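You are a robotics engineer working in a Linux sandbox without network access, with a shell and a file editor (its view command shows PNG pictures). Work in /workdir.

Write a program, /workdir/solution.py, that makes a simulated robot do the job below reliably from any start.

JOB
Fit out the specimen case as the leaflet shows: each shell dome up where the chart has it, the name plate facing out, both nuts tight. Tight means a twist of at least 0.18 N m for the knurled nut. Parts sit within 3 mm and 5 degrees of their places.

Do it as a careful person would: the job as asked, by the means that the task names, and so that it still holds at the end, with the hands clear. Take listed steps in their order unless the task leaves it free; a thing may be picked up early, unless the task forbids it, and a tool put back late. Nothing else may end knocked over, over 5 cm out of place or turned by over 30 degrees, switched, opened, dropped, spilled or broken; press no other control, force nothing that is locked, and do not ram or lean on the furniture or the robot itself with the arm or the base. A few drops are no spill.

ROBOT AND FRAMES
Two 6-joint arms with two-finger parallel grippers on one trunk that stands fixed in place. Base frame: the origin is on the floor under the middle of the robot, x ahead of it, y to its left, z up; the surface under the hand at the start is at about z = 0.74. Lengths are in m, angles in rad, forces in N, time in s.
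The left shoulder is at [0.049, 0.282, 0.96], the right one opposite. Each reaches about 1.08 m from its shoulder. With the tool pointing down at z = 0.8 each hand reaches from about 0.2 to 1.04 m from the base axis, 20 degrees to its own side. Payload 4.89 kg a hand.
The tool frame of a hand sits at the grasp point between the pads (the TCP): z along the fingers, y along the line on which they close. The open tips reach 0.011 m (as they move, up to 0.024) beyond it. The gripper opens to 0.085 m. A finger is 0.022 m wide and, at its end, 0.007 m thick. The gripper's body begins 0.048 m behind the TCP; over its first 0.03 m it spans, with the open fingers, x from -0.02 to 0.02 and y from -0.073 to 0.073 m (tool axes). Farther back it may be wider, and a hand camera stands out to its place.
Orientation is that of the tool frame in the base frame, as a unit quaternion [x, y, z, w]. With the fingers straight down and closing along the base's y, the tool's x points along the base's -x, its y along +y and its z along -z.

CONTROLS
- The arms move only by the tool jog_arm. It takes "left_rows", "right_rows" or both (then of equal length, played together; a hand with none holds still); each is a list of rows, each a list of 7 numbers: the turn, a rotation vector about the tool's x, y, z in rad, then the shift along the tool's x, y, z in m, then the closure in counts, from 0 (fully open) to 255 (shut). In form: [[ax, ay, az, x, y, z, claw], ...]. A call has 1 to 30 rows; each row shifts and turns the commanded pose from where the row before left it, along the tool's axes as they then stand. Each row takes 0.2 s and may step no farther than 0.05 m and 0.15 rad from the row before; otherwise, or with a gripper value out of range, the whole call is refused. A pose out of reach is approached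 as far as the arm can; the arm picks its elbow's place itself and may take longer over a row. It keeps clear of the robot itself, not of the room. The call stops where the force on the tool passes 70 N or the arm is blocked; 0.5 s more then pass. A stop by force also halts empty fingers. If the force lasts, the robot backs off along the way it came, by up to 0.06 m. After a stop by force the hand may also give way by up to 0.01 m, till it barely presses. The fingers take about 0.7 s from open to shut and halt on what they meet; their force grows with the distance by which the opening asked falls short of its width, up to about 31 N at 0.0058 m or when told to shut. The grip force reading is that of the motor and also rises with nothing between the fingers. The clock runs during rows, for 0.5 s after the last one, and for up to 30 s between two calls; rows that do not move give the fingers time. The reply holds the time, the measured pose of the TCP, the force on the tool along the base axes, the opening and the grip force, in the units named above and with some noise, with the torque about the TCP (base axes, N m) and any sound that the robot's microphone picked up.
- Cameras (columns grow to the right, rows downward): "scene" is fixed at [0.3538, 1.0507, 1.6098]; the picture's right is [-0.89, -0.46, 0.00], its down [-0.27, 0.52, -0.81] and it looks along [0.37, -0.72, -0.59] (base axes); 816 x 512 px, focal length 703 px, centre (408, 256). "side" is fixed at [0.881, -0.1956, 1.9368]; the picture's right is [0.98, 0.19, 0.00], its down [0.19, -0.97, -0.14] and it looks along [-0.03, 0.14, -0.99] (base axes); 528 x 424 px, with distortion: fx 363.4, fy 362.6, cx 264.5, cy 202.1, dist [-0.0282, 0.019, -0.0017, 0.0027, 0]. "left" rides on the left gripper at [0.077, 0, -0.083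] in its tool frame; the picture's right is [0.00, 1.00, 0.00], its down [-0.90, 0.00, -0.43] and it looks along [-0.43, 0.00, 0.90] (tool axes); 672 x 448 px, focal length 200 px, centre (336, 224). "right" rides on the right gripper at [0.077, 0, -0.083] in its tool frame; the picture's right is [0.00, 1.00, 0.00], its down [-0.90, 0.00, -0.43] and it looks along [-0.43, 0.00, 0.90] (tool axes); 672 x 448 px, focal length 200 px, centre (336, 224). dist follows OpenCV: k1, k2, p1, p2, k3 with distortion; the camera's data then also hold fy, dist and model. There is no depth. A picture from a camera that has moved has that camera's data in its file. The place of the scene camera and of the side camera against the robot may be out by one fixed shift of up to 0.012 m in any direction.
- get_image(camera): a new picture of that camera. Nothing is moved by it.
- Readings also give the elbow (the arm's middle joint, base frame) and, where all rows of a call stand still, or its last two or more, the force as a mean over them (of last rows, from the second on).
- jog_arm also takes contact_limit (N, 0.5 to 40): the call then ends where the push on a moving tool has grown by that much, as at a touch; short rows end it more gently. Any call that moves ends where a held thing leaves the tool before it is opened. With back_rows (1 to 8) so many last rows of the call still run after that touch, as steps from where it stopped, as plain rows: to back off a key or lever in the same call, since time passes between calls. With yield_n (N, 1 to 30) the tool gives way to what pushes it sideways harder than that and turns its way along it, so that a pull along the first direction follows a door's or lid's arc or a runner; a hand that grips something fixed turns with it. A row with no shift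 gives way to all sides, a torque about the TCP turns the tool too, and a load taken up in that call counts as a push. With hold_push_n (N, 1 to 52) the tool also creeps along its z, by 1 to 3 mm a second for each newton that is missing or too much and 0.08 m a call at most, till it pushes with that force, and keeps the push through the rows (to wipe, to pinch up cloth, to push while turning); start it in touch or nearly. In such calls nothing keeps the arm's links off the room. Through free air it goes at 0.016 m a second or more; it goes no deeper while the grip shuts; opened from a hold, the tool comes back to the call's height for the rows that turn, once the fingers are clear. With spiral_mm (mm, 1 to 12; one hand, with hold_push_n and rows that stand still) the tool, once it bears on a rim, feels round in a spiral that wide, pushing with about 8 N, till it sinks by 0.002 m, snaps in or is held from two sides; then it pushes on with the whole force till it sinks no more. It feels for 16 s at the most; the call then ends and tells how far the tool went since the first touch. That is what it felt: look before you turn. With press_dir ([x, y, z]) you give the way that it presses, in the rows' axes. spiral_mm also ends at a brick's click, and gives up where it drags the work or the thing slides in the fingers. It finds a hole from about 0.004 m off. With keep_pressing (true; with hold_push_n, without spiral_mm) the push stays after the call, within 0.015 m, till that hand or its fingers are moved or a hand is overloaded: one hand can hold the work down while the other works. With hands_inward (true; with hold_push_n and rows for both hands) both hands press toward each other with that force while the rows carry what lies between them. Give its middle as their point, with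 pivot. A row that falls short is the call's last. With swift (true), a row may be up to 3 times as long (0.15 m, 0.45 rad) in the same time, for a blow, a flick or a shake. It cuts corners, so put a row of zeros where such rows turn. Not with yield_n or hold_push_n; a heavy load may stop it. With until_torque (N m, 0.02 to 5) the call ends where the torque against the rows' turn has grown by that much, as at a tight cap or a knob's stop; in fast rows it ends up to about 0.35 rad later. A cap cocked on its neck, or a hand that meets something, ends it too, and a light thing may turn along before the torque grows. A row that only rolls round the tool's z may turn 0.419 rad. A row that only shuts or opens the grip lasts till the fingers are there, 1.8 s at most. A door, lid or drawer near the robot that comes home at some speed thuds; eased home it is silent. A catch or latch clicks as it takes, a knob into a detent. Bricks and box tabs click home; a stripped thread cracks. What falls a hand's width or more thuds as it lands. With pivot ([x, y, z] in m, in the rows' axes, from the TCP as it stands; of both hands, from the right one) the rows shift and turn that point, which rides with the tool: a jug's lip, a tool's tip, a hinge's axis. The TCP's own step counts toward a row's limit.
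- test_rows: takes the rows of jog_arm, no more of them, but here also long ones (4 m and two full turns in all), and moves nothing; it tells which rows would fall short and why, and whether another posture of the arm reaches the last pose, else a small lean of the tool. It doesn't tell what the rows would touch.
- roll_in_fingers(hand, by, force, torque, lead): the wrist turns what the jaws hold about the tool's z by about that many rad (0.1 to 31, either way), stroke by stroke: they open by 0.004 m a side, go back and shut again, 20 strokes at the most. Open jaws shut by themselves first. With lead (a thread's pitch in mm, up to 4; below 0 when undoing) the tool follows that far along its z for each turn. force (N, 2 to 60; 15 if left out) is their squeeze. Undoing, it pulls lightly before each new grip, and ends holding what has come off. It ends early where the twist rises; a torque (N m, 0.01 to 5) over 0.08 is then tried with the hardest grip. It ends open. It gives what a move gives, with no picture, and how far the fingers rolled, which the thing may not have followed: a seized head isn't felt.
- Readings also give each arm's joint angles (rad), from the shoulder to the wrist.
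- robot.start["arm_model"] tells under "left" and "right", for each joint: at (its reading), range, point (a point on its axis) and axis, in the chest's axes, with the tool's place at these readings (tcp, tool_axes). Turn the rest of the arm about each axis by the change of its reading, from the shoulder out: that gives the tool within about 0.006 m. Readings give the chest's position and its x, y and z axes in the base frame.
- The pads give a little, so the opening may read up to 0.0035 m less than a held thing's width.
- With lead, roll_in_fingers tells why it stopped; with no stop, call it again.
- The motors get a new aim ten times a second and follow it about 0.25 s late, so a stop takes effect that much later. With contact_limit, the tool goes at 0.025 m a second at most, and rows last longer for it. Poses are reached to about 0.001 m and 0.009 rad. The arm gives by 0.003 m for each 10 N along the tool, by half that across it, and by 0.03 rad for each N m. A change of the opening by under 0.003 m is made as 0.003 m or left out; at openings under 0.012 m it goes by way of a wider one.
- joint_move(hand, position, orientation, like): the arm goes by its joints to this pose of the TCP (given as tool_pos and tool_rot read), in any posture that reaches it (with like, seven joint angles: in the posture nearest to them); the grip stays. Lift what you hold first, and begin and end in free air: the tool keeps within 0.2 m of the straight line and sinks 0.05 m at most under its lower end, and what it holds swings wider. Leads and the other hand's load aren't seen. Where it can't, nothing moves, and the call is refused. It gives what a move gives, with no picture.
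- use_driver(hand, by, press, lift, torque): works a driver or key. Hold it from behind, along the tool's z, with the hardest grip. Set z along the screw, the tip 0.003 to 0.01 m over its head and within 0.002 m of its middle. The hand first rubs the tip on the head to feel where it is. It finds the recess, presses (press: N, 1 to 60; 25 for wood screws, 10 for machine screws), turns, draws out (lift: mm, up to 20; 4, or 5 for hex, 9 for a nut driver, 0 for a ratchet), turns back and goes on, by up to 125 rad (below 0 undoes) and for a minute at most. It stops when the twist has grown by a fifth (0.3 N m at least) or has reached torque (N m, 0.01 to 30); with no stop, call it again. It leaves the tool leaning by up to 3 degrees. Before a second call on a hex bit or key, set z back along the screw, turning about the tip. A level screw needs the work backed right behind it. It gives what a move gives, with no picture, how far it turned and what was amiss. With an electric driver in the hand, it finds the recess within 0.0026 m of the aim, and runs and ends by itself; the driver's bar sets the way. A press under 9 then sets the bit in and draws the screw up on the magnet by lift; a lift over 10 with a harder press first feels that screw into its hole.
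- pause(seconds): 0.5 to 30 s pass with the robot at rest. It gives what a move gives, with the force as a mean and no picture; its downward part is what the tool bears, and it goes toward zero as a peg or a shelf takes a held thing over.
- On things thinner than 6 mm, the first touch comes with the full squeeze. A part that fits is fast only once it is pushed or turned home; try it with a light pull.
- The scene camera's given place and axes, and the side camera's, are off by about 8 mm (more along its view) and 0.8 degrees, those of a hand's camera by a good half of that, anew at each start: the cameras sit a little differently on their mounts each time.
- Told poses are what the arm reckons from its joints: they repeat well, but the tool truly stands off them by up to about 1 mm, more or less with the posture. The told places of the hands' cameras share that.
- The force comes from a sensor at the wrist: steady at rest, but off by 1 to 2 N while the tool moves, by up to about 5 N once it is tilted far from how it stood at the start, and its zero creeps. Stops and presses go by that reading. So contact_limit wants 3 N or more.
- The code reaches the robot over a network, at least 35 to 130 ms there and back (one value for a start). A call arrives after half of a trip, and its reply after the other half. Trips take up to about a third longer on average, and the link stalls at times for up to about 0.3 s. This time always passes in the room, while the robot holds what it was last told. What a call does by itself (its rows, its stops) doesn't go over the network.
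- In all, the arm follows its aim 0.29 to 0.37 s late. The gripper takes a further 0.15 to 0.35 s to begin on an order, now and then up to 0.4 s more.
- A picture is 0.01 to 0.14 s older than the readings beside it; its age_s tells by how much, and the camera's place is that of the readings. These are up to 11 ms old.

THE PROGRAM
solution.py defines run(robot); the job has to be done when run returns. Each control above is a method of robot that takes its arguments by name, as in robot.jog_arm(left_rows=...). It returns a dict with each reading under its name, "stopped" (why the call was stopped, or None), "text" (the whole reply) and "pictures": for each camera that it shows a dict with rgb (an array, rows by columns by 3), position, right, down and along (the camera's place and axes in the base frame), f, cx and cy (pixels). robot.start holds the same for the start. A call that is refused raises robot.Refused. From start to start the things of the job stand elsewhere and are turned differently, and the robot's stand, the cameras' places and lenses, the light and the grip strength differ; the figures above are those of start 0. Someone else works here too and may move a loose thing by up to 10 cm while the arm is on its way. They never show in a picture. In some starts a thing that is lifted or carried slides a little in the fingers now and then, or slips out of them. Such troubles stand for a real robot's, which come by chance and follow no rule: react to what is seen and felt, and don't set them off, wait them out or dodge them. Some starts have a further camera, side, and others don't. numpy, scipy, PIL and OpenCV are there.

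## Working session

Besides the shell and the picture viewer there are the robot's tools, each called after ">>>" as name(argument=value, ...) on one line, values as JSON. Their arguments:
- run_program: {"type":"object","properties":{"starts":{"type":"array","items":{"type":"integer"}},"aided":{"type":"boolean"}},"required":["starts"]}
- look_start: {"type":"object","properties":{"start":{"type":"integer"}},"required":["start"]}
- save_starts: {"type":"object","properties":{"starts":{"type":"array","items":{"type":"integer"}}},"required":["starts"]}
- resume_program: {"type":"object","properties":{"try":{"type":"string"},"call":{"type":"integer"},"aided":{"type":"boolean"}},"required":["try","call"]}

Start 0 reads:
time: 0.0
left_tool_pos: [0.5017, 0.2509, 1.055]
left_tool_rot: [0.0, 1.0, 0.0, 0.0]
left_ft_force: [0.0, 0.0, 0.0]
left_moment: [0.0, 0.0, 0.0]
left_finger_gap: 0.0853
left_finger_force: 0.1
left_joint angles: [0.079, -0.068, 0.0, 1.862, 1.796, 1.571, 0.079]
left_elbow: [0.0309, 0.415, 1.384]
right_tool_pos: [0.6604, -0.2609, 0.9865]
right_tool_rot: [0.001, 1.0, 0.0, -0.001]
right_ft_force: [0.0, 0.0, 0.0]
right_moment: [0.0, 0.0, 0.0]
right_finger_gap: 0.0853
right_finger_force: 0.1
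right_joint angles: [0.042, 0.332, 0.0, 1.585, 1.915, 1.571, 0.044]
right_elbow: [0.1979, -0.4069, 1.3621]
chest position: [-0.0, -0.0, 0.9601]
chest axes: [[1.0, 0.0, 0.0], [0.0, 1.0, 0.0], [0.0, 0.0, 1.0]]
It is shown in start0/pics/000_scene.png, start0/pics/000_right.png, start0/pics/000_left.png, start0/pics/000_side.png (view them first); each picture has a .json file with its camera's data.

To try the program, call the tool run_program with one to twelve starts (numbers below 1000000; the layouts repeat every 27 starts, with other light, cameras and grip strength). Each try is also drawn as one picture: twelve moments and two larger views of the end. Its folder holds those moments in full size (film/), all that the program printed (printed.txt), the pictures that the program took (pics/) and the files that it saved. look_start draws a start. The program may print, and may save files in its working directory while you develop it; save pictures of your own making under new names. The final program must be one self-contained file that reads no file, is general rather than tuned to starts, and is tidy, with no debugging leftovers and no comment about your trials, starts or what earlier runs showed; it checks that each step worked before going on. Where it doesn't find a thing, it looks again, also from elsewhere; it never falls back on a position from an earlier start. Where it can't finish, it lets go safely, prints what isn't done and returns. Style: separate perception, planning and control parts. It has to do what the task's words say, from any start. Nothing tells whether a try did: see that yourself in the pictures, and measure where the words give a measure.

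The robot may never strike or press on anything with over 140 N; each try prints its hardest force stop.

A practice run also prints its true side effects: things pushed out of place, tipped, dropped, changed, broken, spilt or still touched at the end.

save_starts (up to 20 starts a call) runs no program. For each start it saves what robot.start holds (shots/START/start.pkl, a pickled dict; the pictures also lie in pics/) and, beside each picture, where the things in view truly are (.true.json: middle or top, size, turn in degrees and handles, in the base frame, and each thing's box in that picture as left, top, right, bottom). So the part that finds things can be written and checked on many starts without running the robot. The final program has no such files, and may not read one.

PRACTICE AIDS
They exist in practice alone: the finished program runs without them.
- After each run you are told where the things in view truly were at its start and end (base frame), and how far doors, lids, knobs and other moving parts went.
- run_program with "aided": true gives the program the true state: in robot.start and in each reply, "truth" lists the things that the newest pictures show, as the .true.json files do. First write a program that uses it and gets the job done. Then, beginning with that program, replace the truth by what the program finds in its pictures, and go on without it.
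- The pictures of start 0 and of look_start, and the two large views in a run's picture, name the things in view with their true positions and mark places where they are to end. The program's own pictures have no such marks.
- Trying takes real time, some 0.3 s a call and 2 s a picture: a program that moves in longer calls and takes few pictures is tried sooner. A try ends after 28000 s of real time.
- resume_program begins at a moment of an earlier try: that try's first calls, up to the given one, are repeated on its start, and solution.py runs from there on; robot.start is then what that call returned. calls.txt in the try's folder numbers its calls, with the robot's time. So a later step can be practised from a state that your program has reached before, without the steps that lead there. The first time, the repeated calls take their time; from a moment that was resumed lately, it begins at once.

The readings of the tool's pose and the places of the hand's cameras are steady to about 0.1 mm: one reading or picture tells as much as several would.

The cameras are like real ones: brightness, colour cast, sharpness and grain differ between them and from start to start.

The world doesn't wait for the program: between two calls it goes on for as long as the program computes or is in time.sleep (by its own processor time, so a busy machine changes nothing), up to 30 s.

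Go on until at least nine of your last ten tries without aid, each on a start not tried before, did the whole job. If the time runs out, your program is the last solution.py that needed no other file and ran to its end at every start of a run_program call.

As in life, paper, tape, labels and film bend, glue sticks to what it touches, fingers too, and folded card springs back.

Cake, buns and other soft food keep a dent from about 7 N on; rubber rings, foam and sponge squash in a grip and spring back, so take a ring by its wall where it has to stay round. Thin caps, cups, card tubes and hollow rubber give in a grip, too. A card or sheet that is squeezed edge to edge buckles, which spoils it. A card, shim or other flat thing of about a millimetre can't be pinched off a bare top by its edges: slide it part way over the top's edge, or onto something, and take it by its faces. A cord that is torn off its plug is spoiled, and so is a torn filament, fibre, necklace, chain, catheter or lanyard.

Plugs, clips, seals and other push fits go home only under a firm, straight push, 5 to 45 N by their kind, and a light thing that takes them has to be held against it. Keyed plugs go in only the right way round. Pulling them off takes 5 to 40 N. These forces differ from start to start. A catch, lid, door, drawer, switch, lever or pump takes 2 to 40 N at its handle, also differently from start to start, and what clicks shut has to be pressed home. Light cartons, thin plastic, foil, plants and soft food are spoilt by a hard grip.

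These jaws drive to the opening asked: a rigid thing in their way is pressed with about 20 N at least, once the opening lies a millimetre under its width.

```bash
cd /workdir; ls -laR . | head -60; cat start0/pics/*.json; nproc; free -g; python3 -c "import cv2, scipy, numpy; print(cv2.__version__, scipy.__version__, numpy.__version__)"
```

```text
.:
total 16
drwxr-xr-x  4 agent agent 4096 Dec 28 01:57 .
drwxr-xr-x 22 root  root  4096 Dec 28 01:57 ..
drwxr-xr-x  2 agent agent 4096 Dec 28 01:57 pics
drwxr-xr-x  3 agent agent 4096 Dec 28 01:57 start0

./pics:
total 8
drwxr-xr-x 2 agent agent 4096 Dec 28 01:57 .
drwxr-xr-x 4 agent agent 4096 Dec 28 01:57 ..

./start0:
total 12
drwxr-xr-x 3 agent agent 4096 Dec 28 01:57 .
drwxr-xr-x 4 agent agent 4096 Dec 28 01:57 ..
drwxr-xr-x 2 agent agent 4096 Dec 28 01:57 pics

./start0/pics:
total 1828
drwxr-xr-x 2 agent agent   4096 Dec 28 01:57 .
drwxr-xr-x 3 agent agent   4096 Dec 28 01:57 ..
-rw-r--r-- 1 agent agent    196 Jan  1  1970 000_left.json
-rw-r--r-- 1 agent agent 371680 Jan  1  1970 000_left.png
-rw-r--r-- 1 agent agent    195 Jan  1  1970 000_right.json
-rw-r--r-- 1 agent agent 428755 Jan  1  1970 000_right.png
-rw-r--r-- 1 agent agent    199 Jan  1  1970 000_scene.json
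-rw-r--r-- 1 agent agent 694633 Jan  1  1970 000_scene.png
-rw-r--r-- 1 agent agent    273 Jan  1  1970 000_side.json
-rw-r--r-- 1 agent agent 345533 Jan  1  1970 000_side.png
{"position": [0.4241, 0.2509, 1.1371], "right": [-0.0014, 1.0, -0.0014], "down": [0.9024, 0.0018, 0.4309], "along": [0.4309, -0.0007, -0.9024], "f": 200.1, "cx": 336.0, "cy": 224.0, "age_s": 0.05}{"position": [0.5837, -0.26, 1.0693], "right": [0.0006, 1.0, -0.0008], "down": [0.9038, -0.0001, 0.4281], "along": [0.4281, -0.001, -0.9038], "f": 200.1, "cx": 336.0, "cy": 224.0, "age_s": 0.025}{"position": [0.3538, 1.0507, 1.6098], "right": [-0.8887, -0.4585, 0.0], "down": [-0.2704, 0.5241, -0.8076], "along": [0.3703, -0.7177, -0.5898], "f": 703.4, "cx": 408.0, "cy": 256.0, "age_s": 0.035}{"position": [0.881, -0.1956, 1.9368], "right": [0.9811, 0.1936, 0.0], "down": [0.1916, -0.9712, -0.1414], "along": [-0.0274, 0.1387, -0.99], "f": 363.4, "cx": 264.5, "cy": 202.1, "fy": 362.6, "dist": [-0.0282, 0.019, -0.0017, 0.0027, 0], "model": "radial", "age_s": 0.046}2
               total        used        free      shared  buff/cache   available
Mem:               3           0           3           0           0           3
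Swap:              0           0           0
4.12.0 1.16.1 2.3.5
```

View /workdir/start0/pics/000_scene.png

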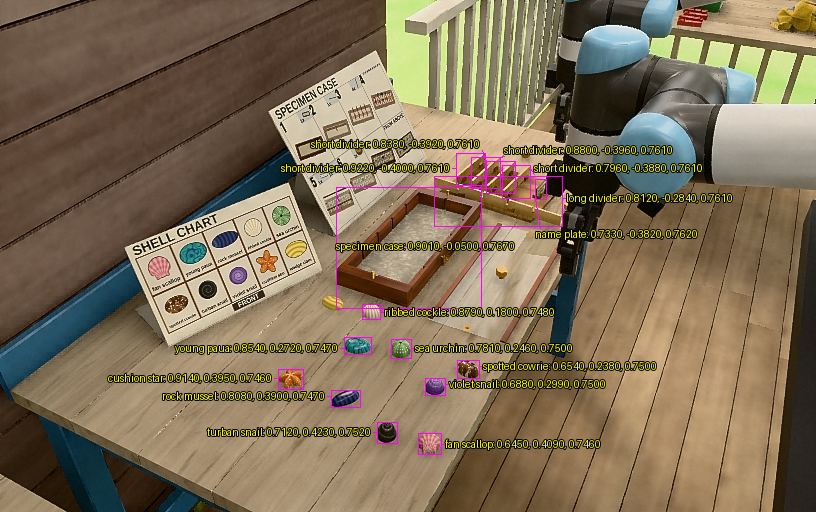

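View /workdir/start0/pics/000_right.png

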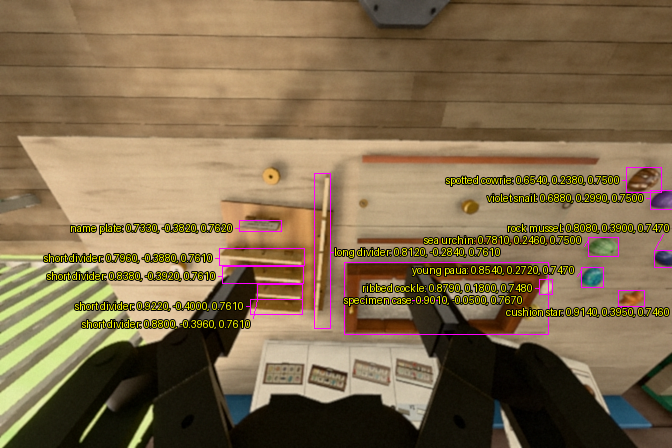

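View /workdir/start0/pics/000_left.png

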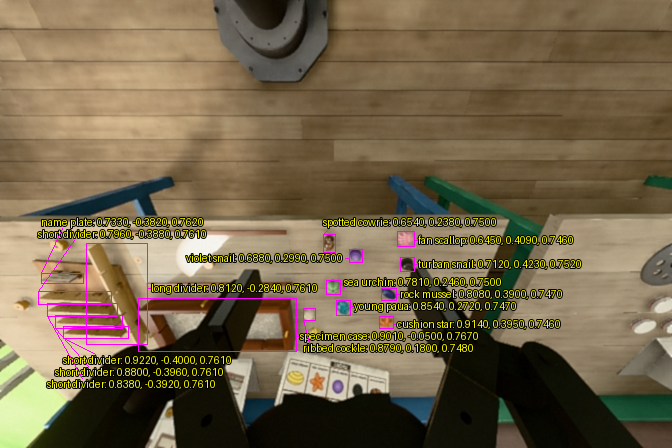

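View /workdir/start0/pics/000_side.png

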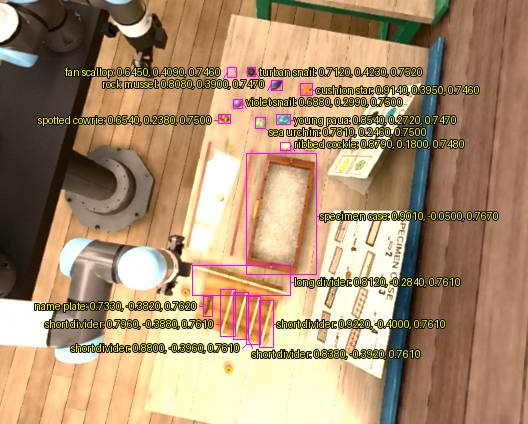

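>>> save_starts(starts=[0,1,2,3,4,5,6,7,8,9,10,11,12,13,14,15,16,17,18,19])

```text
shots/0: start.pkl, pics/000_scene.true.json, pics/000_right.true.json, pics/000_left.true.json, pics/000_side.true.json
shots/1: start.pkl, pics/000_scene.true.json, pics/000_right.true.json, pics/000_left.true.json, pics/000_side.true.json
shots/2: start.pkl, pics/000_scene.true.json, pics/000_right.true.json, pics/000_left.true.json, pics/000_side.true.json
shots/3: start.pkl, pics/000_scene.true.json, pics/000_right.true.json, pics/000_left.true.json, pics/000_side.true.json
shots/4: start.pkl, pics/000_scene.true.json, pics/000_right.true.json, pics/000_left.true.json, pics/000_side.true.json
shots/5: start.pkl, pics/000_scene.true.json, pics/000_right.true.json, pics/000_left.true.json, pics/000_side.true.json
shots/6: start.pkl, pics/000_scene.true.json, pics/000_right.true.json, pics/000_left.true.json, pics/000_side.true.json
shots/7: start.pkl, pics/000_scene.true.json, pics/000_right.true.json, pics/000_left.true.json, pics/000_side.true.json
shots/8: start.pkl, pics/000_scene.true.json, pics/000_right.true.json, pics/000_left.true.json, pics/000_side.true.json
shots/9: start.pkl, pics/000_scene.true.json, pics/000_right.true.json, pics/000_left.true.json, pics/000_side.true.json
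shots/10: start.pkl, pics/000_scene.true.json, pics/000_right.true.json, pics/000_left.true.json, pics/000_side.true.json
shots/11: start.pkl, pics/000_scene.true.json, pics/000_right.true.json, pics/000_left.true.json, pics/000_side.true.json
shots/12: start.pkl, pics/000_scene.true.json, pics/000_right.true.json, pics/000_left.true.json, pics/000_side.true.json
shots/13: start.pkl, pics/000_scene.true.json, pics/000_right.true.json, pics/000_left.true.json, pics/000_side.true.json
shots/14: start.pkl, pics/000_scene.true.json, pics/000_right.true.json, pics/000_left.true.json, pics/000_side.true.json
shots/15: start.pkl, pics/000_scene.true.json, pics/000_right.true.json, pics/000_left.true.json, pics/000_side.true.json
shots/16: start.pkl, pics/000_scene.true.json, pics/000_right.true.json, pics/000_left.true.json, pics/000_side.true.json
shots/17: start.pkl, pics/000_scene.true.json, pics/000_right.true.json, pics/000_left.true.json, pics/000_side.true.json
shots/18: start.pkl, pics/000_scene.true.json, pics/000_right.true.json, pics/000_left.true.json, pics/000_side.true.json
shots/19: start.pkl, pics/000_scene.true.json, pics/000_right.true.json, pics/000_left.true.json, pics/000_side.true.json
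```

>>> save_starts(starts=[20,21,22,23,24,25,26,27,28,29,30,31])

```text
shots/20: start.pkl, pics/000_scene.true.json, pics/000_right.true.json, pics/000_left.true.json, pics/000_side.true.json
shots/21: start.pkl, pics/000_scene.true.json, pics/000_right.true.json, pics/000_left.true.json, pics/000_side.true.json
shots/22: start.pkl, pics/000_scene.true.json, pics/000_right.true.json, pics/000_left.true.json, pics/000_side.true.json
shots/23: start.pkl, pics/000_scene.true.json, pics/000_right.true.json, pics/000_left.true.json, pics/000_side.true.json
shots/24: start.pkl, pics/000_scene.true.json, pics/000_right.true.json, pics/000_left.true.json, pics/000_side.true.json
shots/25: start.pkl, pics/000_scene.true.json, pics/000_right.true.json, pics/000_left.true.json, pics/000_side.true.json
shots/26: start.pkl, pics/000_scene.true.json, pics/000_right.true.json, pics/000_left.true.json, pics/000_side.true.json
shots/27: start.pkl, pics/000_scene.true.json, pics/000_right.true.json, pics/000_left.true.json, pics/000_side.true.json
shots/28: start.pkl, pics/000_scene.true.json, pics/000_right.true.json, pics/000_left.true.json, pics/000_side.true.json
shots/29: start.pkl, pics/000_scene.true.json, pics/000_right.true.json, pics/000_left.true.json, pics/000_side.true.json
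shots/30: start.pkl, pics/000_scene.true.json, pics/000_right.true.json, pics/000_left.true.json, pics/000_side.true.json
shots/31: start.pkl, pics/000_scene.true.json, pics/000_right.true.json, pics/000_left.true.json, pics/000_side.true.json
```

```bash
cd /workdir; ls shots/0/pics; cat shots/0/pics/000_scene.true.json; echo; python3 -c "
import pickle
s=pickle.load(open('shots/0/start.pkl','rb'))
for k,v in s.items():
    if k=='pictures':
        for c,p in v.items(): print(c,{a:(b if a!='rgb' else b.shape) for a,b in p.items()})
    else: print(k,v)
"
```

```text
000_left.json
000_left.png
000_left.true.json
000_right.json
000_right.png
000_right.true.json
000_scene.json
000_scene.png
000_scene.true.json
000_side.json
000_side.png
000_side.true.json
{"time_s": 0.0, "things": [{"name": "specimen case", "centre": [0.901, -0.05, 0.767], "size": [0.368, 0.166, 0.054], "yaw": -90.0, "tilt": 0, "foot_top_z": [0.74, 0.794], "box": [336, 187, 481, 308]}, {"name": "long divider", "centre": [0.812, -0.284, 0.761], "size": [0.328, 0.005, 0.026], "yaw": -5.0, "tilt": 0, "foot_top_z": [0.748, 0.774], "box": [434, 176, 562, 226]}, {"name": "short divider", "centre": [0.922, -0.4, 0.761], "size": [0.145, 0.005, 0.026], "yaw": -95.0, "tilt": 0, "foot_top_z": [0.748, 0.774], "box": [456, 153, 485, 185]}, {"name": "short divider", "centre": [0.88, -0.396, 0.761], "size": [0.145, 0.005, 0.026], "yaw": -95.0, "tilt": 0, "foot_top_z": [0.748, 0.774], "box": [471, 157, 500, 188]}, {"name": "short divider", "centre": [0.838, -0.392, 0.761], "size": [0.145, 0.005, 0.026], "yaw": -95.0, "tilt": 0, "foot_top_z": [0.748, 0.774], "box": [486, 161, 515, 193]}, {"name": "short divider", "centre": [0.796, -0.388, 0.761], "size": [0.145, 0.005, 0.026], "yaw": -95.0, "tilt": 0, "foot_top_z": [0.748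, 0.774], "box": [502, 165, 530, 198]}, {"name": "name plate", "centre": [0.733, -0.382, 0.762], "size": [0.06, 0.004, 0.028], "yaw": -95.0, "tilt": 0, "foot_top_z": [0.748, 0.776], "box": [535, 179, 546, 199]}, {"name": "fan scallop", "centre": [0.645, 0.409, 0.746], "size": [0.036, 0.036, 0.012], "yaw": -157.0, "tilt": 0, "foot_top_z": [0.74, 0.752], "box": [418, 433, 441, 454]}, {"name": "young paua", "centre": [0.854, 0.272, 0.747], "size": [0.048, 0.034, 0.014], "yaw": -160.0, "tilt": 0, "foot_top_z": [0.74, 0.754], "box": [344, 337, 371, 354]}, {"name": "rock mussel", "centre": [0.808, 0.39, 0.747], "size": [0.05, 0.024, 0.014], "yaw": 52.0, "tilt": 0, "foot_top_z": [0.74, 0.753], "box": [331, 390, 360, 407]}, {"name": "ribbed cockle", "centre": [0.879, 0.18, 0.748], "size": [0.034, 0.032, 0.016], "yaw": 41.0, "tilt": 0, "foot_top_z": [0.74, 0.756], "box": [362, 304, 380, 319]}, {"name": "sea urchin", "centre": [0.781, 0.246, 0.75], "size": [0.036, 0.036, 0.021], "yaw": 57.0, "tilt": 0, "foot_top_z": [0.74, 0.761], "box": [391, 339, 411, 358]}, {"name": "spotted cowrie", "centre": [0.654, 0.238, 0.75], "size": [0.04, 0.027, 0.019], "yaw": 173.0, "tilt": 0, "foot_top_z": [0.74, 0.759], "box": [457, 360, 479, 378]}, {"name": "turban snail", "centre": [0.712, 0.423, 0.752], "size": [0.032, 0.031, 0.024], "yaw": 104.0, "tilt": 0, "foot_top_z": [0.74, 0.764], "box": [377, 422, 397, 443]}, {"name": "violet snail", "centre": [0.688, 0.299, 0.75], "size": [0.033, 0.03, 0.021], "yaw": -143.0, "tilt": 0, "foot_top_z": [0.74, 0.761], "box": [425, 378, 445, 395]}, {"name": "cushion star", "centre": [0.914, 0.395, 0.746], "size": [0.041, 0.042, 0.012], "yaw": 99.0, "tilt": 0, "foot_top_z": [0.74, 0.753], "box": [278, 369, 303, 389]}]}
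stopped None
text time: 0.0
left_tool_pos: [0.5017, 0.2509, 1.055]
left_tool_rot: [0.0, 1.0, 0.0, 0.0]
left_ft_force: [0.0, 0.0, 0.0]
left_moment: [0.0, 0.0, 0.0]
left_finger_gap: 0.0853
left_finger_force: 0.1
left_joint angles: [0.079, -0.068, 0.0, 1.862, 1.796, 1.571, 0.079]
left_elbow: [0.0309, 0.415, 1.384]
right_tool_pos: [0.6604, -0.2609, 0.9865]
right_tool_rot: [0.001, 1.0, 0.0, -0.001]
right_ft_force: [0.0, 0.0, 0.0]
right_moment: [0.0, 0.0, 0.0]
right_finger_gap: 0.0853
right_finger_force: 0.1
right_joint angles: [0.042, 0.332, 0.0, 1.585, 1.915, 1.571, 0.044]
right_elbow: [0.1979, -0.4069, 1.3621]
chest position: [-0.0, -0.0, 0.9601]
chest axes: [[1.0, 0.0, 0.0], [0.0, 1.0, 0.0], [0.0, 0.0, 1.0]]
time 0.0
left_tool_pos [0.5017, 0.2509, 1.055]
left_tool_rot [0.0, 1.0, 0.0, 0.0]
left_ft_force [0.0, 0.0, 0.0]
left_moment [0.0, 0.0, 0.0]
left_finger_gap 0.0853
left_finger_force 0.1
left_joint angles [0.079, -0.068, 0.0, 1.862, 1.796, 1.571, 0.079]
left_elbow [0.0309, 0.415, 1.384]
right_tool_pos [0.6604, -0.2609, 0.9865]
right_tool_rot [0.001, 1.0, 0.0, -0.001]
right_ft_force [0.0, 0.0, 0.0]
right_moment [0.0, 0.0, 0.0]
right_finger_gap 0.0853
right_finger_force 0.1
right_joint angles [0.042, 0.332, 0.0, 1.585, 1.915, 1.571, 0.044]
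right_elbow [0.1979, -0.4069, 1.3621]
chest position [-0.0, -0.0, 0.9601]
chest axes [[1.0, 0.0, 0.0], [0.0, 1.0, 0.0], [0.0, 0.0, 1.0]]
scene {'position': array([0.3538, 1.0507, 1.6098]), 'right': array([-0.8887, -0.4585,  0.    ]), 'down': array([-0.2704,  0.5241, -0.8076]), 'along': array([ 0.3703, -0.7177, -0.5898]), 'f': 703.4, 'cx': 408.0, 'cy': 256.0, 'age_s': 0.035, 'rgb': (512, 816, 3)}
right {'position': array([ 0.5837, -0.26  ,  1.0693]), 'right': array([ 6.e-04,  1.e+00, -8.e-04]), 'down': array([ 9.038e-01, -1.000e-04,  4.281e-01]), 'along': array([ 0.4281, -0.001 , -0.9038]), 'f': 200.1, 'cx': 336.0, 'cy': 224.0, 'age_s': 0.025, 'rgb': (448, 672, 3)}
left {'position': array([0.4241, 0.2509, 1.1371]), 'right': array([-0.0014,  1.    , -0.0014]), 'down': array([0.9024, 0.0018, 0.4309]), 'along': array([ 4.309e-01, -7.000e-04, -9.024e-01]), 'f': 200.1, 'cx': 336.0, 'cy': 224.0, 'age_s': 0.05, 'rgb': (448, 672, 3)}
side {'position': array([ 0.881 , -0.1956,  1.9368]), 'right': array([0.9811, 0.1936, 0.    ]), 'down': array([ 0.1916, -0.9712, -0.1414]), 'along': array([-0.0274,  0.1387, -0.99  ]), 'f': 363.4, 'cx': 264.5, 'cy': 202.1, 'fy': 362.6, 'dist': array([-0.0282,  0.019 , -0.0017,  0.0027,  0.    ]), 'model': 'radial', 'age_s': 0.046, 'rgb': (424, 528, 3)}
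arm_model {'left': {'at': [0.07837, -0.06807, 0.0, 1.86314, 1.79577, 1.57045, 0.07906], 'range': [[-2.96706, 2.96706], [-1.65806, 1.95477], [0.0, 0.0], [0.03491, 2.86234], [-1.15192, 4.76475], [-2.96706, 2.96706], [-3.05433, 3.05433]], 'point': [[0.06, 0.42, 0.0], [0.0492, 0.2824, 0.0], [0.0492, 0.2824, 0.0], [0.0306, 0.4153, 0.424], [0.4116, 0.3854, 0.3368], [0.4017, 0.2588, 0.3368], [0.5015, 0.2509, 0.2369]], 'axis': [[0.0, 0.0, -1.0], [0.0783, 0.9969, 0.0], [0.0, 0.0, 0.0], [0.0783, 0.9969, 0.0], [-0.0783, -0.9969, 0.0], [0.9969, -0.0783, 0.0007], [-0.0006, 0.0005, 1.0]], 'slides': [False, False, False, False, False, False, False], 'tcp': [0.5016, 0.2508, 0.0949], 'tool_axes': [[-1.0, -0.0007, -0.0006], [-0.0007, 1.0, -0.0005], [0.0006, -0.0005, -1.0]]}, 'right': {'at': [0.04154, 0.33126, 0.0, 1.58546, 1.9141, 1.5708, 0.04311], 'range': [[-2.96706, 2.96706], [-1.65806, 1.95477], [0.0, 0.0], [0.03491, 2.86234], [-1.15192, 4.76475], [-2.96706, 2.96706], [-3.05433, 3.05433]], 'point': [[0.06, -0.42, 0.0], [0.0543, -0.2821, 0.0], [0.0543, -0.2821, 0.0], [0.1978, -0.4073, 0.4019], [0.5663, -0.3919, 0.269], [0.561, -0.265, 0.269], [0.6607, -0.2609, 0.1687]], 'axis': [[0.0, 0.0, 1.0], [-0.0416, 0.9991, 0.0], [0.0, 0.0, 0.0], [-0.0416, 0.9991, 0.0], [0.0416, -0.9991, 0.0], [-0.9991, -0.0416, 0.0026], [-0.0026, -0.0001, -1.0]], 'slides': [False, False, False, False, False, False, False], 'tcp': [0.6603, -0.2609, 0.0267], 'tool_axes': [[-1.0, 0.0016, 0.0026], [0.0016, 1.0, -0.0001], [-0.0026, -0.0001, -1.0]]}}
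```

```bash
cd /workdir; mkdir -p v; python3 -c "
import cv2
im=cv2.imread('shots/0/pics/000_scene.png')
cv2.imwrite('v/a.png',cv2.resize(im[30:370,110:600],None,fx=3,fy=3,interpolation=cv2.INTER_CUBIC))
"
```

```text
(no output)
```

View /workdir/v/a.png

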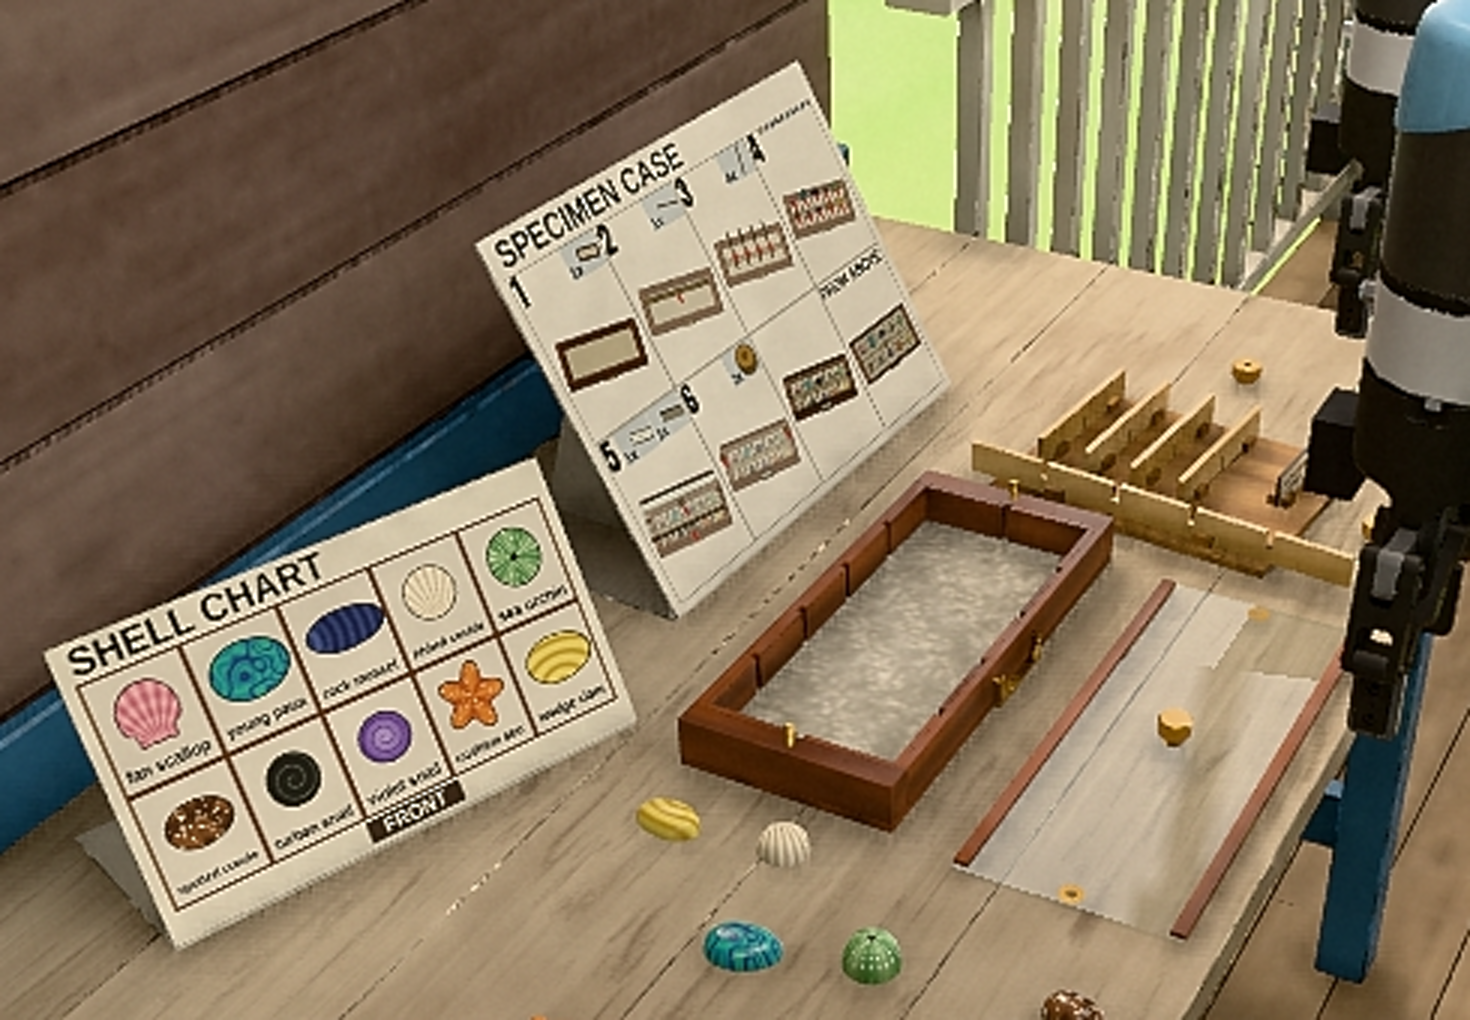

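```bash
cd /workdir; python3 -c "
import cv2, numpy as np
for k in range(0,32,6):
    ims=[]
    for s in range(k,min(k+6,32)):
        im=cv2.imread(f'shots/{s}/pics/000_scene.png'); 
        im=cv2.resize(im,(816,512))
        cv2.putText(im,str(s),(10,30),0,1,(0,0,255),2); ims.append(im)
    while len(ims)<6: ims.append(ims[0]*0)
    cv2.imwrite(f'v/m{k}.png',np.vstack([np.hstack(ims[i:i+2]) for i in (0,2,4)]))
"
python3 -c "
import json,glob,pickle
for s in range(32):
    th={}
    for f in glob.glob(f'shots/{s}/pics/*.true.json'):
        for t in json.load(open(f))['things']:
            th[(t['name'],tuple(t['centre']))]=t
    st=pickle.load(open(f'shots/{s}/start.pkl','rb'))
    print(s, st['left_tool_pos'], st['right_tool_pos'], st['chest position'], {c:(p['rgb'].shape[:2],p['f']) for c,p in st['pictures'].items()}, st['pictures']['scene']['position'])
    print('   ',[(t['name'],t['centre'],t['size'],t['yaw']) for t in th.values() if t['name'] in ('specimen case','long divider','name plate')])
    print('   ',sorted(set(t['name'] for t in th.values()))  if s<3 else len(th))
"
```

```text
0 [0.5017, 0.2509, 1.055] [0.6604, -0.2609, 0.9865] [-0.0, -0.0, 0.9601] {'scene': ((512, 816), 703.4), 'right': ((448, 672), 200.1), 'left': ((448, 672), 200.1), 'side': ((424, 528), 363.4)} [0.3538 1.0507 1.6098]
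    [('specimen case', [0.901, -0.05, 0.767], [0.368, 0.166, 0.054], -90.0), ('long divider', [0.812, -0.284, 0.761], [0.328, 0.005, 0.026], -5.0), ('name plate', [0.733, -0.382, 0.762], [0.06, 0.004, 0.028], -95.0)]
    ['cushion star', 'fan scallop', 'long divider', 'name plate', 'ribbed cockle', 'rock mussel', 'sea urchin', 'short divider', 'specimen case', 'spotted cowrie', 'turban snail', 'violet snail', 'young paua']
1 [0.5274, 0.189, 1.0504] [0.6536, -0.2606, 1.0685] [-0.0002, -0.0001, 0.96] {'scene': ((512, 816), 703.4), 'right': ((448, 672), 200.1), 'left': ((448, 672), 200.1), 'side': ((424, 528), 413.0)} [ 0.4292 -1.1442  1.5951]
    [('specimen case', [0.901, -0.15, 0.767], [0.368, 0.166, 0.054], -90.0), ('long divider', [0.84, -0.397, 0.761], [0.328, 0.005, 0.026], 6.0), ('name plate', [0.781, -0.509, 0.762], [0.06, 0.004, 0.028], -84.0)]
    ['cushion star', 'fan scallop', 'long divider', 'name plate', 'ribbed cockle', 'rock mussel', 'sea urchin', 'short divider', 'specimen case', 'spotted cowrie', 'turban snail', 'violet snail', 'young paua']
2 [0.4655, 0.4105, 1.0283] [0.6044, -0.1309, 1.0189] [-0.0001, -0.0, 0.9601] {'scene': ((512, 816), 432.2), 'right': ((448, 672), 200.1), 'left': ((448, 672), 200.1), 'side': ((424, 528), 569.4)} [ 0.9112 -0.5653  1.6387]
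    [('specimen case', [0.9, 0.038, 0.767], [0.368, 0.166, 0.054], -89.0), ('long divider', [0.829, -0.192, 0.761], [0.328, 0.005, 0.026], -1.0), ('name plate', [0.758, -0.296, 0.762], [0.06, 0.004, 0.028], -91.0)]
    ['cushion star', 'fan scallop', 'long divider', 'name plate', 'ribbed cockle', 'rock mussel', 'sea urchin', 'short divider', 'specimen case', 'spotted cowrie', 'turban snail', 'violet snail', 'young paua']
3 [0.5799, 0.4022, 1.0523] [0.6065, -0.2039, 0.9993] [-0.0001, -0.0001, 0.9599] {'scene': ((512, 816), 703.4), 'right': ((448, 672), 200.1), 'left': ((448, 672), 200.1), 'side': ((424, 528), 417.5)} [0.1686 1.0802 2.0804]
    [('specimen case', [0.913, 0.0, 0.767], [0.368, 0.166, 0.054], -91.0), ('long divider', [0.838, -0.249, 0.761], [0.328, 0.005, 0.026], 3.0), ('name plate', [0.773, -0.358, 0.762], [0.06, 0.004, 0.028], -87.0)]
    16
4 [0.6248, 0.3448, 1.0162] [0.5412, -0.1447, 1.0804] [-0.0001, 0.0001, 0.9602] {'scene': ((512, 816), 663.6), 'right': ((448, 672), 200.1), 'left': ((448, 672), 200.1), 'side': ((424, 528), 405.6)} [ 0.495  -0.9079  1.9068]
    [('specimen case', [0.896, -0.08, 0.767], [0.368, 0.166, 0.054], -90.0), ('long divider', [0.835, -0.322, 0.761], [0.328, 0.005, 0.026], 6.0), ('name plate', [0.777, -0.434, 0.762], [0.06, 0.004, 0.028], -84.0)]
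    16
5 [0.5661, 0.2065, 1.0483] [0.524, -0.197, 1.0566] [0.0001, -0.0, 0.96] {'scene': ((512, 816), 451.9), 'right': ((448, 672), 200.1), 'left': ((448, 672), 200.1), 'side': ((424, 528), 446.8)} [ 0.6148 -0.9077  1.5542]
    [('specimen case', [0.926, -0.141, 0.767], [0.368, 0.166, 0.054], 95.0), ('long divider', [0.825, -0.424, 0.761], [0.328, 0.005, 0.026], -17.0), ('name plate', [0.727, -0.503, 0.762], [0.06, 0.004, 0.028], -107.0)]
    16
6 [0.6406, 0.198, 1.0898] [0.6722, -0.3027, 1.0107] [0.0002, 0.0002, 0.96] {'scene': ((512, 816), 703.4), 'right': ((448, 672), 200.1), 'left': ((448, 672), 200.1), 'side': ((424, 528), 408.5)} [ 0.202  -0.7327  2.0148]
    [('specimen case', [0.927, -0.124, 0.767], [0.368, 0.166, 0.054], 86.0), ('long divider', [0.846, -0.356, 0.761], [0.328, 0.005, 0.026], -1.0), ('name plate', [0.775, -0.46, 0.762], [0.06, 0.004, 0.028], -91.0)]
    16
7 [0.6691, 0.3263, 1.0554] [0.6082, -0.2449, 1.056] [0.0001, 0.0001, 0.9601] {'scene': ((512, 816), 558.7), 'right': ((448, 672), 200.1), 'left': ((448, 672), 200.1), 'side': ((424, 528), 485.4)} [ 0.5694 -0.8767  1.4112]
    [('specimen case', [0.911, -0.024, 0.767], [0.368, 0.166, 0.054], -91.0), ('long divider', [0.852, -0.278, 0.761], [0.328, 0.005, 0.026], -1.0), ('name plate', [0.779, -0.381, 0.762], [0.06, 0.004, 0.028], -91.0)]
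    16
8 [0.5116, 0.2285, 1.0256] [0.5346, -0.1678, 1.0454] [-0.0, -0.0, 0.96] {'scene': ((512, 816), 470.0), 'right': ((448, 672), 200.1), 'left': ((448, 672), 200.1), 'side': ((424, 528), 413.3)} [ 0.4866 -0.8546  1.4763]
    [('specimen case', [0.914, -0.111, 0.767], [0.368, 0.166, 0.054], -89.0), ('long divider', [0.83, -0.34, 0.761], [0.328, 0.005, 0.026], -8.0), ('name plate', [0.746, -0.435, 0.762], [0.06, 0.004, 0.028], -98.0)]
    16
9 [0.6036, 0.3518, 1.0444] [0.601, -0.198, 1.059] [-0.0002, -0.0001, 0.9599] {'scene': ((512, 816), 429.5), 'right': ((448, 672), 200.1), 'left': ((448, 672), 200.1), 'side': ((424, 528), 569.4)} [ 0.9941 -0.6661  1.6723]
    [('specimen case', [0.916, -0.066, 0.767], [0.368, 0.166, 0.054], -92.0), ('long divider', [0.853, -0.335, 0.761], [0.328, 0.005, 0.026], -15.0), ('name plate', [0.758, -0.418, 0.762], [0.06, 0.004, 0.028], -105.0)]
    16
10 [0.7035, 0.3572, 1.0279] [0.5436, -0.1372, 1.0221] [0.0, -0.0, 0.9601] {'scene': ((512, 816), 480.1), 'right': ((448, 672), 200.1), 'left': ((448, 672), 200.1), 'side': ((424, 528), 569.4)} [ 0.9121 -0.6937  1.5065]
    [('specimen case', [0.901, 0.05, 0.767], [0.368, 0.166, 0.054], -90.0), ('long divider', [0.815, -0.195, 0.761], [0.328, 0.005, 0.026], 0.0), ('name plate', [0.745, -0.3, 0.762], [0.06, 0.004, 0.028], -90.0)]
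    16
11 [0.6774, 0.4085, 1.0684] [0.5875, -0.263, 1.0732] [-0.0001, -0.0002, 0.9601] {'scene': ((512, 816), 703.4), 'right': ((448, 672), 200.1), 'left': ((448, 672), 200.1), 'side': ((424, 528), 456.9)} [-0.0151 -0.7895  2.2179]
    [('specimen case', [0.916, -0.016, 0.767], [0.368, 0.166, 0.054], 93.0), ('long divider', [0.826, -0.238, 0.761], [0.328, 0.005, 0.026], 1.0), ('name plate', [0.758, -0.344, 0.762], [0.06, 0.004, 0.028], -89.0)]
    16
12 [0.5796, 0.3836, 1.0327] [0.6077, -0.1862, 1.0261] [0.0, 0.0001, 0.9599] {'scene': ((512, 816), 553.3), 'right': ((448, 672), 200.1), 'left': ((448, 672), 200.1), 'side': ((424, 528), 384.4)} [0.5725 0.8698 1.3938]
    [('specimen case', [0.931, -0.067, 0.767], [0.368, 0.166, 0.054], -86.0), ('long divider', [0.822, -0.289, 0.761], [0.328, 0.005, 0.026], 0.0), ('name plate', [0.751, -0.394, 0.762], [0.06, 0.004, 0.028], -90.0)]
    16
13 [0.6744, 0.3911, 1.0826] [0.7029, -0.2636, 1.0221] [0.0001, -0.0, 0.96] {'scene': ((512, 816), 544.0), 'right': ((448, 672), 200.1), 'left': ((448, 672), 200.1), 'side': ((424, 528), 519.7)} [ 1.2466 -0.8082  1.3943]
    [('specimen case', [0.93, -0.078, 0.767], [0.368, 0.166, 0.054], -86.0), ('long divider', [0.831, -0.358, 0.761], [0.328, 0.005, 0.026], 16.0), ('name plate', [0.793, -0.478, 0.762], [0.06, 0.004, 0.028], -74.0)]
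    16
14 [0.6601, 0.2904, 1.0138] [0.6091, -0.1865, 1.0271] [-0.0001, 0.0001, 0.96] {'scene': ((512, 816), 500.6), 'right': ((448, 672), 200.1), 'left': ((448, 672), 200.1), 'side': ((424, 528), 479.8)} [ 0.8885 -0.9174  1.4159]
    [('specimen case', [0.929, -0.063, 0.767], [0.368, 0.166, 0.054], -91.0), ('long divider', [0.85, -0.332, 0.761], [0.328, 0.005, 0.026], -9.0), ('name plate', [0.765, -0.426, 0.762], [0.06, 0.004, 0.028], -99.0)]
    16
15 [0.5888, 0.1895, 1.0316] [0.6827, -0.2779, 1.0507] [-0.0, -0.0, 0.9602] {'scene': ((512, 816), 703.4), 'right': ((448, 672), 200.1), 'left': ((448, 672), 200.1), 'side': ((424, 528), 378.1)} [0.2917 0.6309 1.951 ]
    [('specimen case', [0.909, -0.149, 0.767], [0.368, 0.166, 0.054], -90.0), ('long divider', [0.839, -0.454, 0.761], [0.328, 0.005, 0.026], 16.0), ('name plate', [0.801, -0.575, 0.762], [0.06, 0.004, 0.028], -74.0)]
    16
16 [0.6752, 0.3906, 1.035] [0.6193, -0.259, 1.0373] [0.0001, -0.0001, 0.9599] {'scene': ((512, 816), 492.0), 'right': ((448, 672), 200.1), 'left': ((448, 672), 200.1), 'side': ((424, 528), 569.4)} [ 0.8386 -0.9934  1.4242]
    [('specimen case', [0.927, -0.065, 0.767], [0.368, 0.166, 0.054], -95.0), ('long divider', [0.82, -0.337, 0.761], [0.328, 0.005, 0.026], 2.0), ('name plate', [0.754, -0.444, 0.762], [0.06, 0.004, 0.028], -88.0)]
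    16
17 [0.5803, 0.2842, 1.0552] [0.5689, -0.2026, 1.0662] [-0.0001, -0.0001, 0.96] {'scene': ((512, 816), 560.8), 'right': ((448, 672), 200.1), 'left': ((448, 672), 200.1), 'side': ((424, 528), 569.4)} [0.5549 0.7395 1.4427]
    [('specimen case', [0.932, -0.119, 0.767], [0.368, 0.166, 0.054], -90.0), ('long divider', [0.83, -0.361, 0.761], [0.328, 0.005, 0.026], -9.0), ('name plate', [0.744, -0.453, 0.762], [0.06, 0.004, 0.028], -99.0)]
    16
18 [0.5065, 0.2398, 1.0803] [0.5353, -0.1663, 1.0481] [0.0002, 0.0, 0.9601] {'scene': ((512, 816), 682.1), 'right': ((448, 672), 200.1), 'left': ((448, 672), 200.1), 'side': ((424, 528), 448.2)} [0.2464 0.6745 1.9105]
    [('specimen case', [0.914, -0.042, 0.767], [0.368, 0.166, 0.054], -84.0), ('long divider', [0.831, -0.283, 0.761], [0.328, 0.005, 0.026], -8.0), ('name plate', [0.748, -0.378, 0.762], [0.06, 0.004, 0.028], -98.0)]
    16
19 [0.6642, 0.212, 1.0125] [0.5614, -0.317, 0.9975] [0.0001, -0.0, 0.96] {'scene': ((512, 816), 703.4), 'right': ((448, 672), 200.1), 'left': ((448, 672), 200.1), 'side': ((424, 528), 569.4)} [-0.0372 -0.9736  2.1981]
    [('specimen case', [0.936, -0.078, 0.767], [0.368, 0.166, 0.054], -89.0), ('long divider', [0.808, -0.339, 0.761], [0.328, 0.005, 0.026], -10.0), ('name plate', [0.722, -0.43, 0.762], [0.06, 0.004, 0.028], -100.0)]
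    16
20 [0.6656, 0.3805, 1.0401] [0.5419, -0.1426, 1.0269] [0.0001, -0.0001, 0.9602] {'scene': ((512, 816), 637.8), 'right': ((448, 672), 200.1), 'left': ((448, 672), 200.1), 'side': ((424, 528), 478.5)} [ 1.1488 -0.7785  1.978 ]
    [('specimen case', [0.914, -0.041, 0.767], [0.368, 0.166, 0.054], -86.0), ('long divider', [0.832, -0.27, 0.761], [0.328, 0.005, 0.026], -2.0), ('name plate', [0.759, -0.373, 0.762], [0.06, 0.004, 0.028], -92.0)]
    16
21 [0.5958, 0.2491, 1.0547] [0.5241, -0.198, 1.0888] [-0.0001, 0.0001, 0.96] {'scene': ((512, 816), 478.2), 'right': ((448, 672), 200.1), 'left': ((448, 672), 200.1), 'side': ((424, 528), 432.2)} [ 1.041  -0.7999  1.4718]
    [('specimen case', [0.911, -0.058, 0.767], [0.368, 0.166, 0.054], -95.0), ('long divider', [0.83, -0.341, 0.761], [0.328, 0.005, 0.026], -3.0), ('name plate', [0.755, -0.442, 0.762], [0.06, 0.004, 0.028], -93.0)]
    16
22 [0.6236, 0.3609, 1.0006] [0.573, -0.1992, 0.9983] [0.0001, 0.0001, 0.9601] {'scene': ((512, 816), 492.1), 'right': ((448, 672), 200.1), 'left': ((448, 672), 200.1), 'side': ((424, 528), 430.3)} [ 0.6099 -0.8241  1.3805]
    [('specimen case', [0.912, -0.004, 0.767], [0.368, 0.166, 0.054], -95.0), ('long divider', [0.838, -0.292, 0.761], [0.328, 0.005, 0.026], -5.0), ('name plate', [0.759, -0.391, 0.762], [0.06, 0.004, 0.028], -95.0)]
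    16
23 [0.6123, 0.2656, 1.0581] [0.586, -0.2375, 0.9966] [-0.0001, -0.0, 0.96] {'scene': ((512, 816), 703.4), 'right': ((448, 672), 200.1), 'left': ((448, 672), 200.1), 'side': ((424, 528), 461.3)} [ 0.0095 -0.939   2.2588]
    [('specimen case', [0.919, -0.053, 0.767], [0.368, 0.166, 0.054], -94.0), ('long divider', [0.822, -0.298, 0.761], [0.328, 0.005, 0.026], 2.0), ('name plate', [0.756, -0.406, 0.762], [0.06, 0.004, 0.028], -88.0)]
    16
24 [0.635, 0.2967, 1.0746] [0.6305, -0.3028, 1.0764] [-0.0002, 0.0, 0.9599] {'scene': ((512, 816), 504.8), 'right': ((448, 672), 200.1), 'left': ((448, 672), 200.1), 'side': ((424, 528), 442.1)} [0.5496 0.4584 1.6935]
    [('specimen case', [0.905, -0.06, 0.767], [0.368, 0.166, 0.054], -90.0), ('long divider', [0.786, -0.292, 0.761], [0.328, 0.005, 0.026], 6.0), ('name plate', [0.728, -0.404, 0.762], [0.06, 0.004, 0.028], -84.0)]
    16
25 [0.4905, 0.2714, 1.0719] [0.6195, -0.1513, 1.0426] [0.0, 0.0, 0.9602] {'scene': ((512, 816), 579.5), 'right': ((448, 672), 200.1), 'left': ((448, 672), 200.1), 'side': ((424, 528), 569.4)} [0.4356 0.6471 1.5988]
    [('specimen case', [0.936, 0.055, 0.767], [0.368, 0.166, 0.054], -91.0), ('long divider', [0.81, -0.18, 0.761], [0.328, 0.005, 0.026], 0.0), ('name plate', [0.74, -0.286, 0.762], [0.06, 0.004, 0.028], -90.0)]
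    16
26 [0.6708, 0.3236, 1.0382] [0.612, -0.1471, 0.9865] [-0.0002, -0.0001, 0.96] {'scene': ((512, 816), 489.9), 'right': ((448, 672), 200.1), 'left': ((448, 672), 200.1), 'side': ((424, 528), 396.8)} [ 0.6421 -0.8214  1.406 ]
    [('specimen case', [0.936, -0.01, 0.767], [0.368, 0.166, 0.054], -88.0), ('long divider', [0.788, -0.252, 0.761], [0.328, 0.005, 0.026], 3.0), ('name plate', [0.724, -0.361, 0.762], [0.06, 0.004, 0.028], -87.0)]
    16
27 [0.5805, 0.2809, 1.0836] [0.6108, -0.2409, 1.0353] [-0.0001, 0.0002, 0.9599] {'scene': ((512, 816), 667.3), 'right': ((448, 672), 200.1), 'left': ((448, 672), 200.1), 'side': ((424, 528), 569.4)} [0.4335 0.7535 1.9764]
    [('specimen case', [0.901, -0.05, 0.767], [0.368, 0.166, 0.054], -90.0), ('long divider', [0.812, -0.284, 0.761], [0.328, 0.005, 0.026], -5.0), ('name plate', [0.733, -0.382, 0.762], [0.06, 0.004, 0.028], -95.0)]
    16
28 [0.646, 0.1453, 1.0404] [0.6085, -0.3982, 1.0809] [-0.0001, -0.0002, 0.9601] {'scene': ((512, 816), 524.1), 'right': ((448, 672), 200.1), 'left': ((448, 672), 200.1), 'side': ((424, 528), 477.3)} [ 0.6061 -0.717   1.6164]
    [('specimen case', [0.901, -0.15, 0.767], [0.368, 0.166, 0.054], -90.0), ('long divider', [0.84, -0.397, 0.761], [0.328, 0.005, 0.026], 6.0), ('name plate', [0.781, -0.509, 0.762], [0.06, 0.004, 0.028], -84.0)]
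    16
29 [0.6429, 0.4379, 1.0086] [0.617, -0.0815, 1.0166] [0.0001, 0.0, 0.9598] {'scene': ((512, 816), 469.7), 'right': ((448, 672), 200.1), 'left': ((448, 672), 200.1), 'side': ((424, 528), 476.3)} [ 0.9755 -0.6628  1.5442]
    [('specimen case', [0.9, 0.038, 0.767], [0.368, 0.166, 0.054], -89.0), ('long divider', [0.829, -0.192, 0.761], [0.328, 0.005, 0.026], -1.0), ('name plate', [0.758, -0.296, 0.762], [0.06, 0.004, 0.028], -91.0)]
    16
30 [0.63, 0.4054, 1.0468] [0.5505, -0.1069, 1.0393] [0.0, 0.0, 0.9601] {'scene': ((512, 816), 453.6), 'right': ((448, 672), 200.1), 'left': ((448, 672), 200.1), 'side': ((424, 528), 447.3)} [0.9065 0.7394 1.5619]
    [('specimen case', [0.913, 0.0, 0.767], [0.368, 0.166, 0.054], -91.0), ('long divider', [0.838, -0.249, 0.761], [0.328, 0.005, 0.026], 3.0), ('name plate', [0.773, -0.358, 0.762], [0.06, 0.004, 0.028], -87.0)]
    16
31 [0.5578, 0.3073, 1.0325] [0.6488, -0.2654, 0.9867] [0.0001, -0.0002, 0.9601] {'scene': ((512, 816), 663.3), 'right': ((448, 672), 200.1), 'left': ((448, 672), 200.1), 'side': ((424, 528), 504.5)} [ 0.4162 -0.834   1.9429]
    [('specimen case', [0.896, -0.08, 0.767], [0.368, 0.166, 0.054], -90.0), ('long divider', [0.835, -0.322, 0.761], [0.328, 0.005, 0.026], 6.0), ('name plate', [0.777, -0.434, 0.762], [0.06, 0.004, 0.028], -84.0)]
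    16
```

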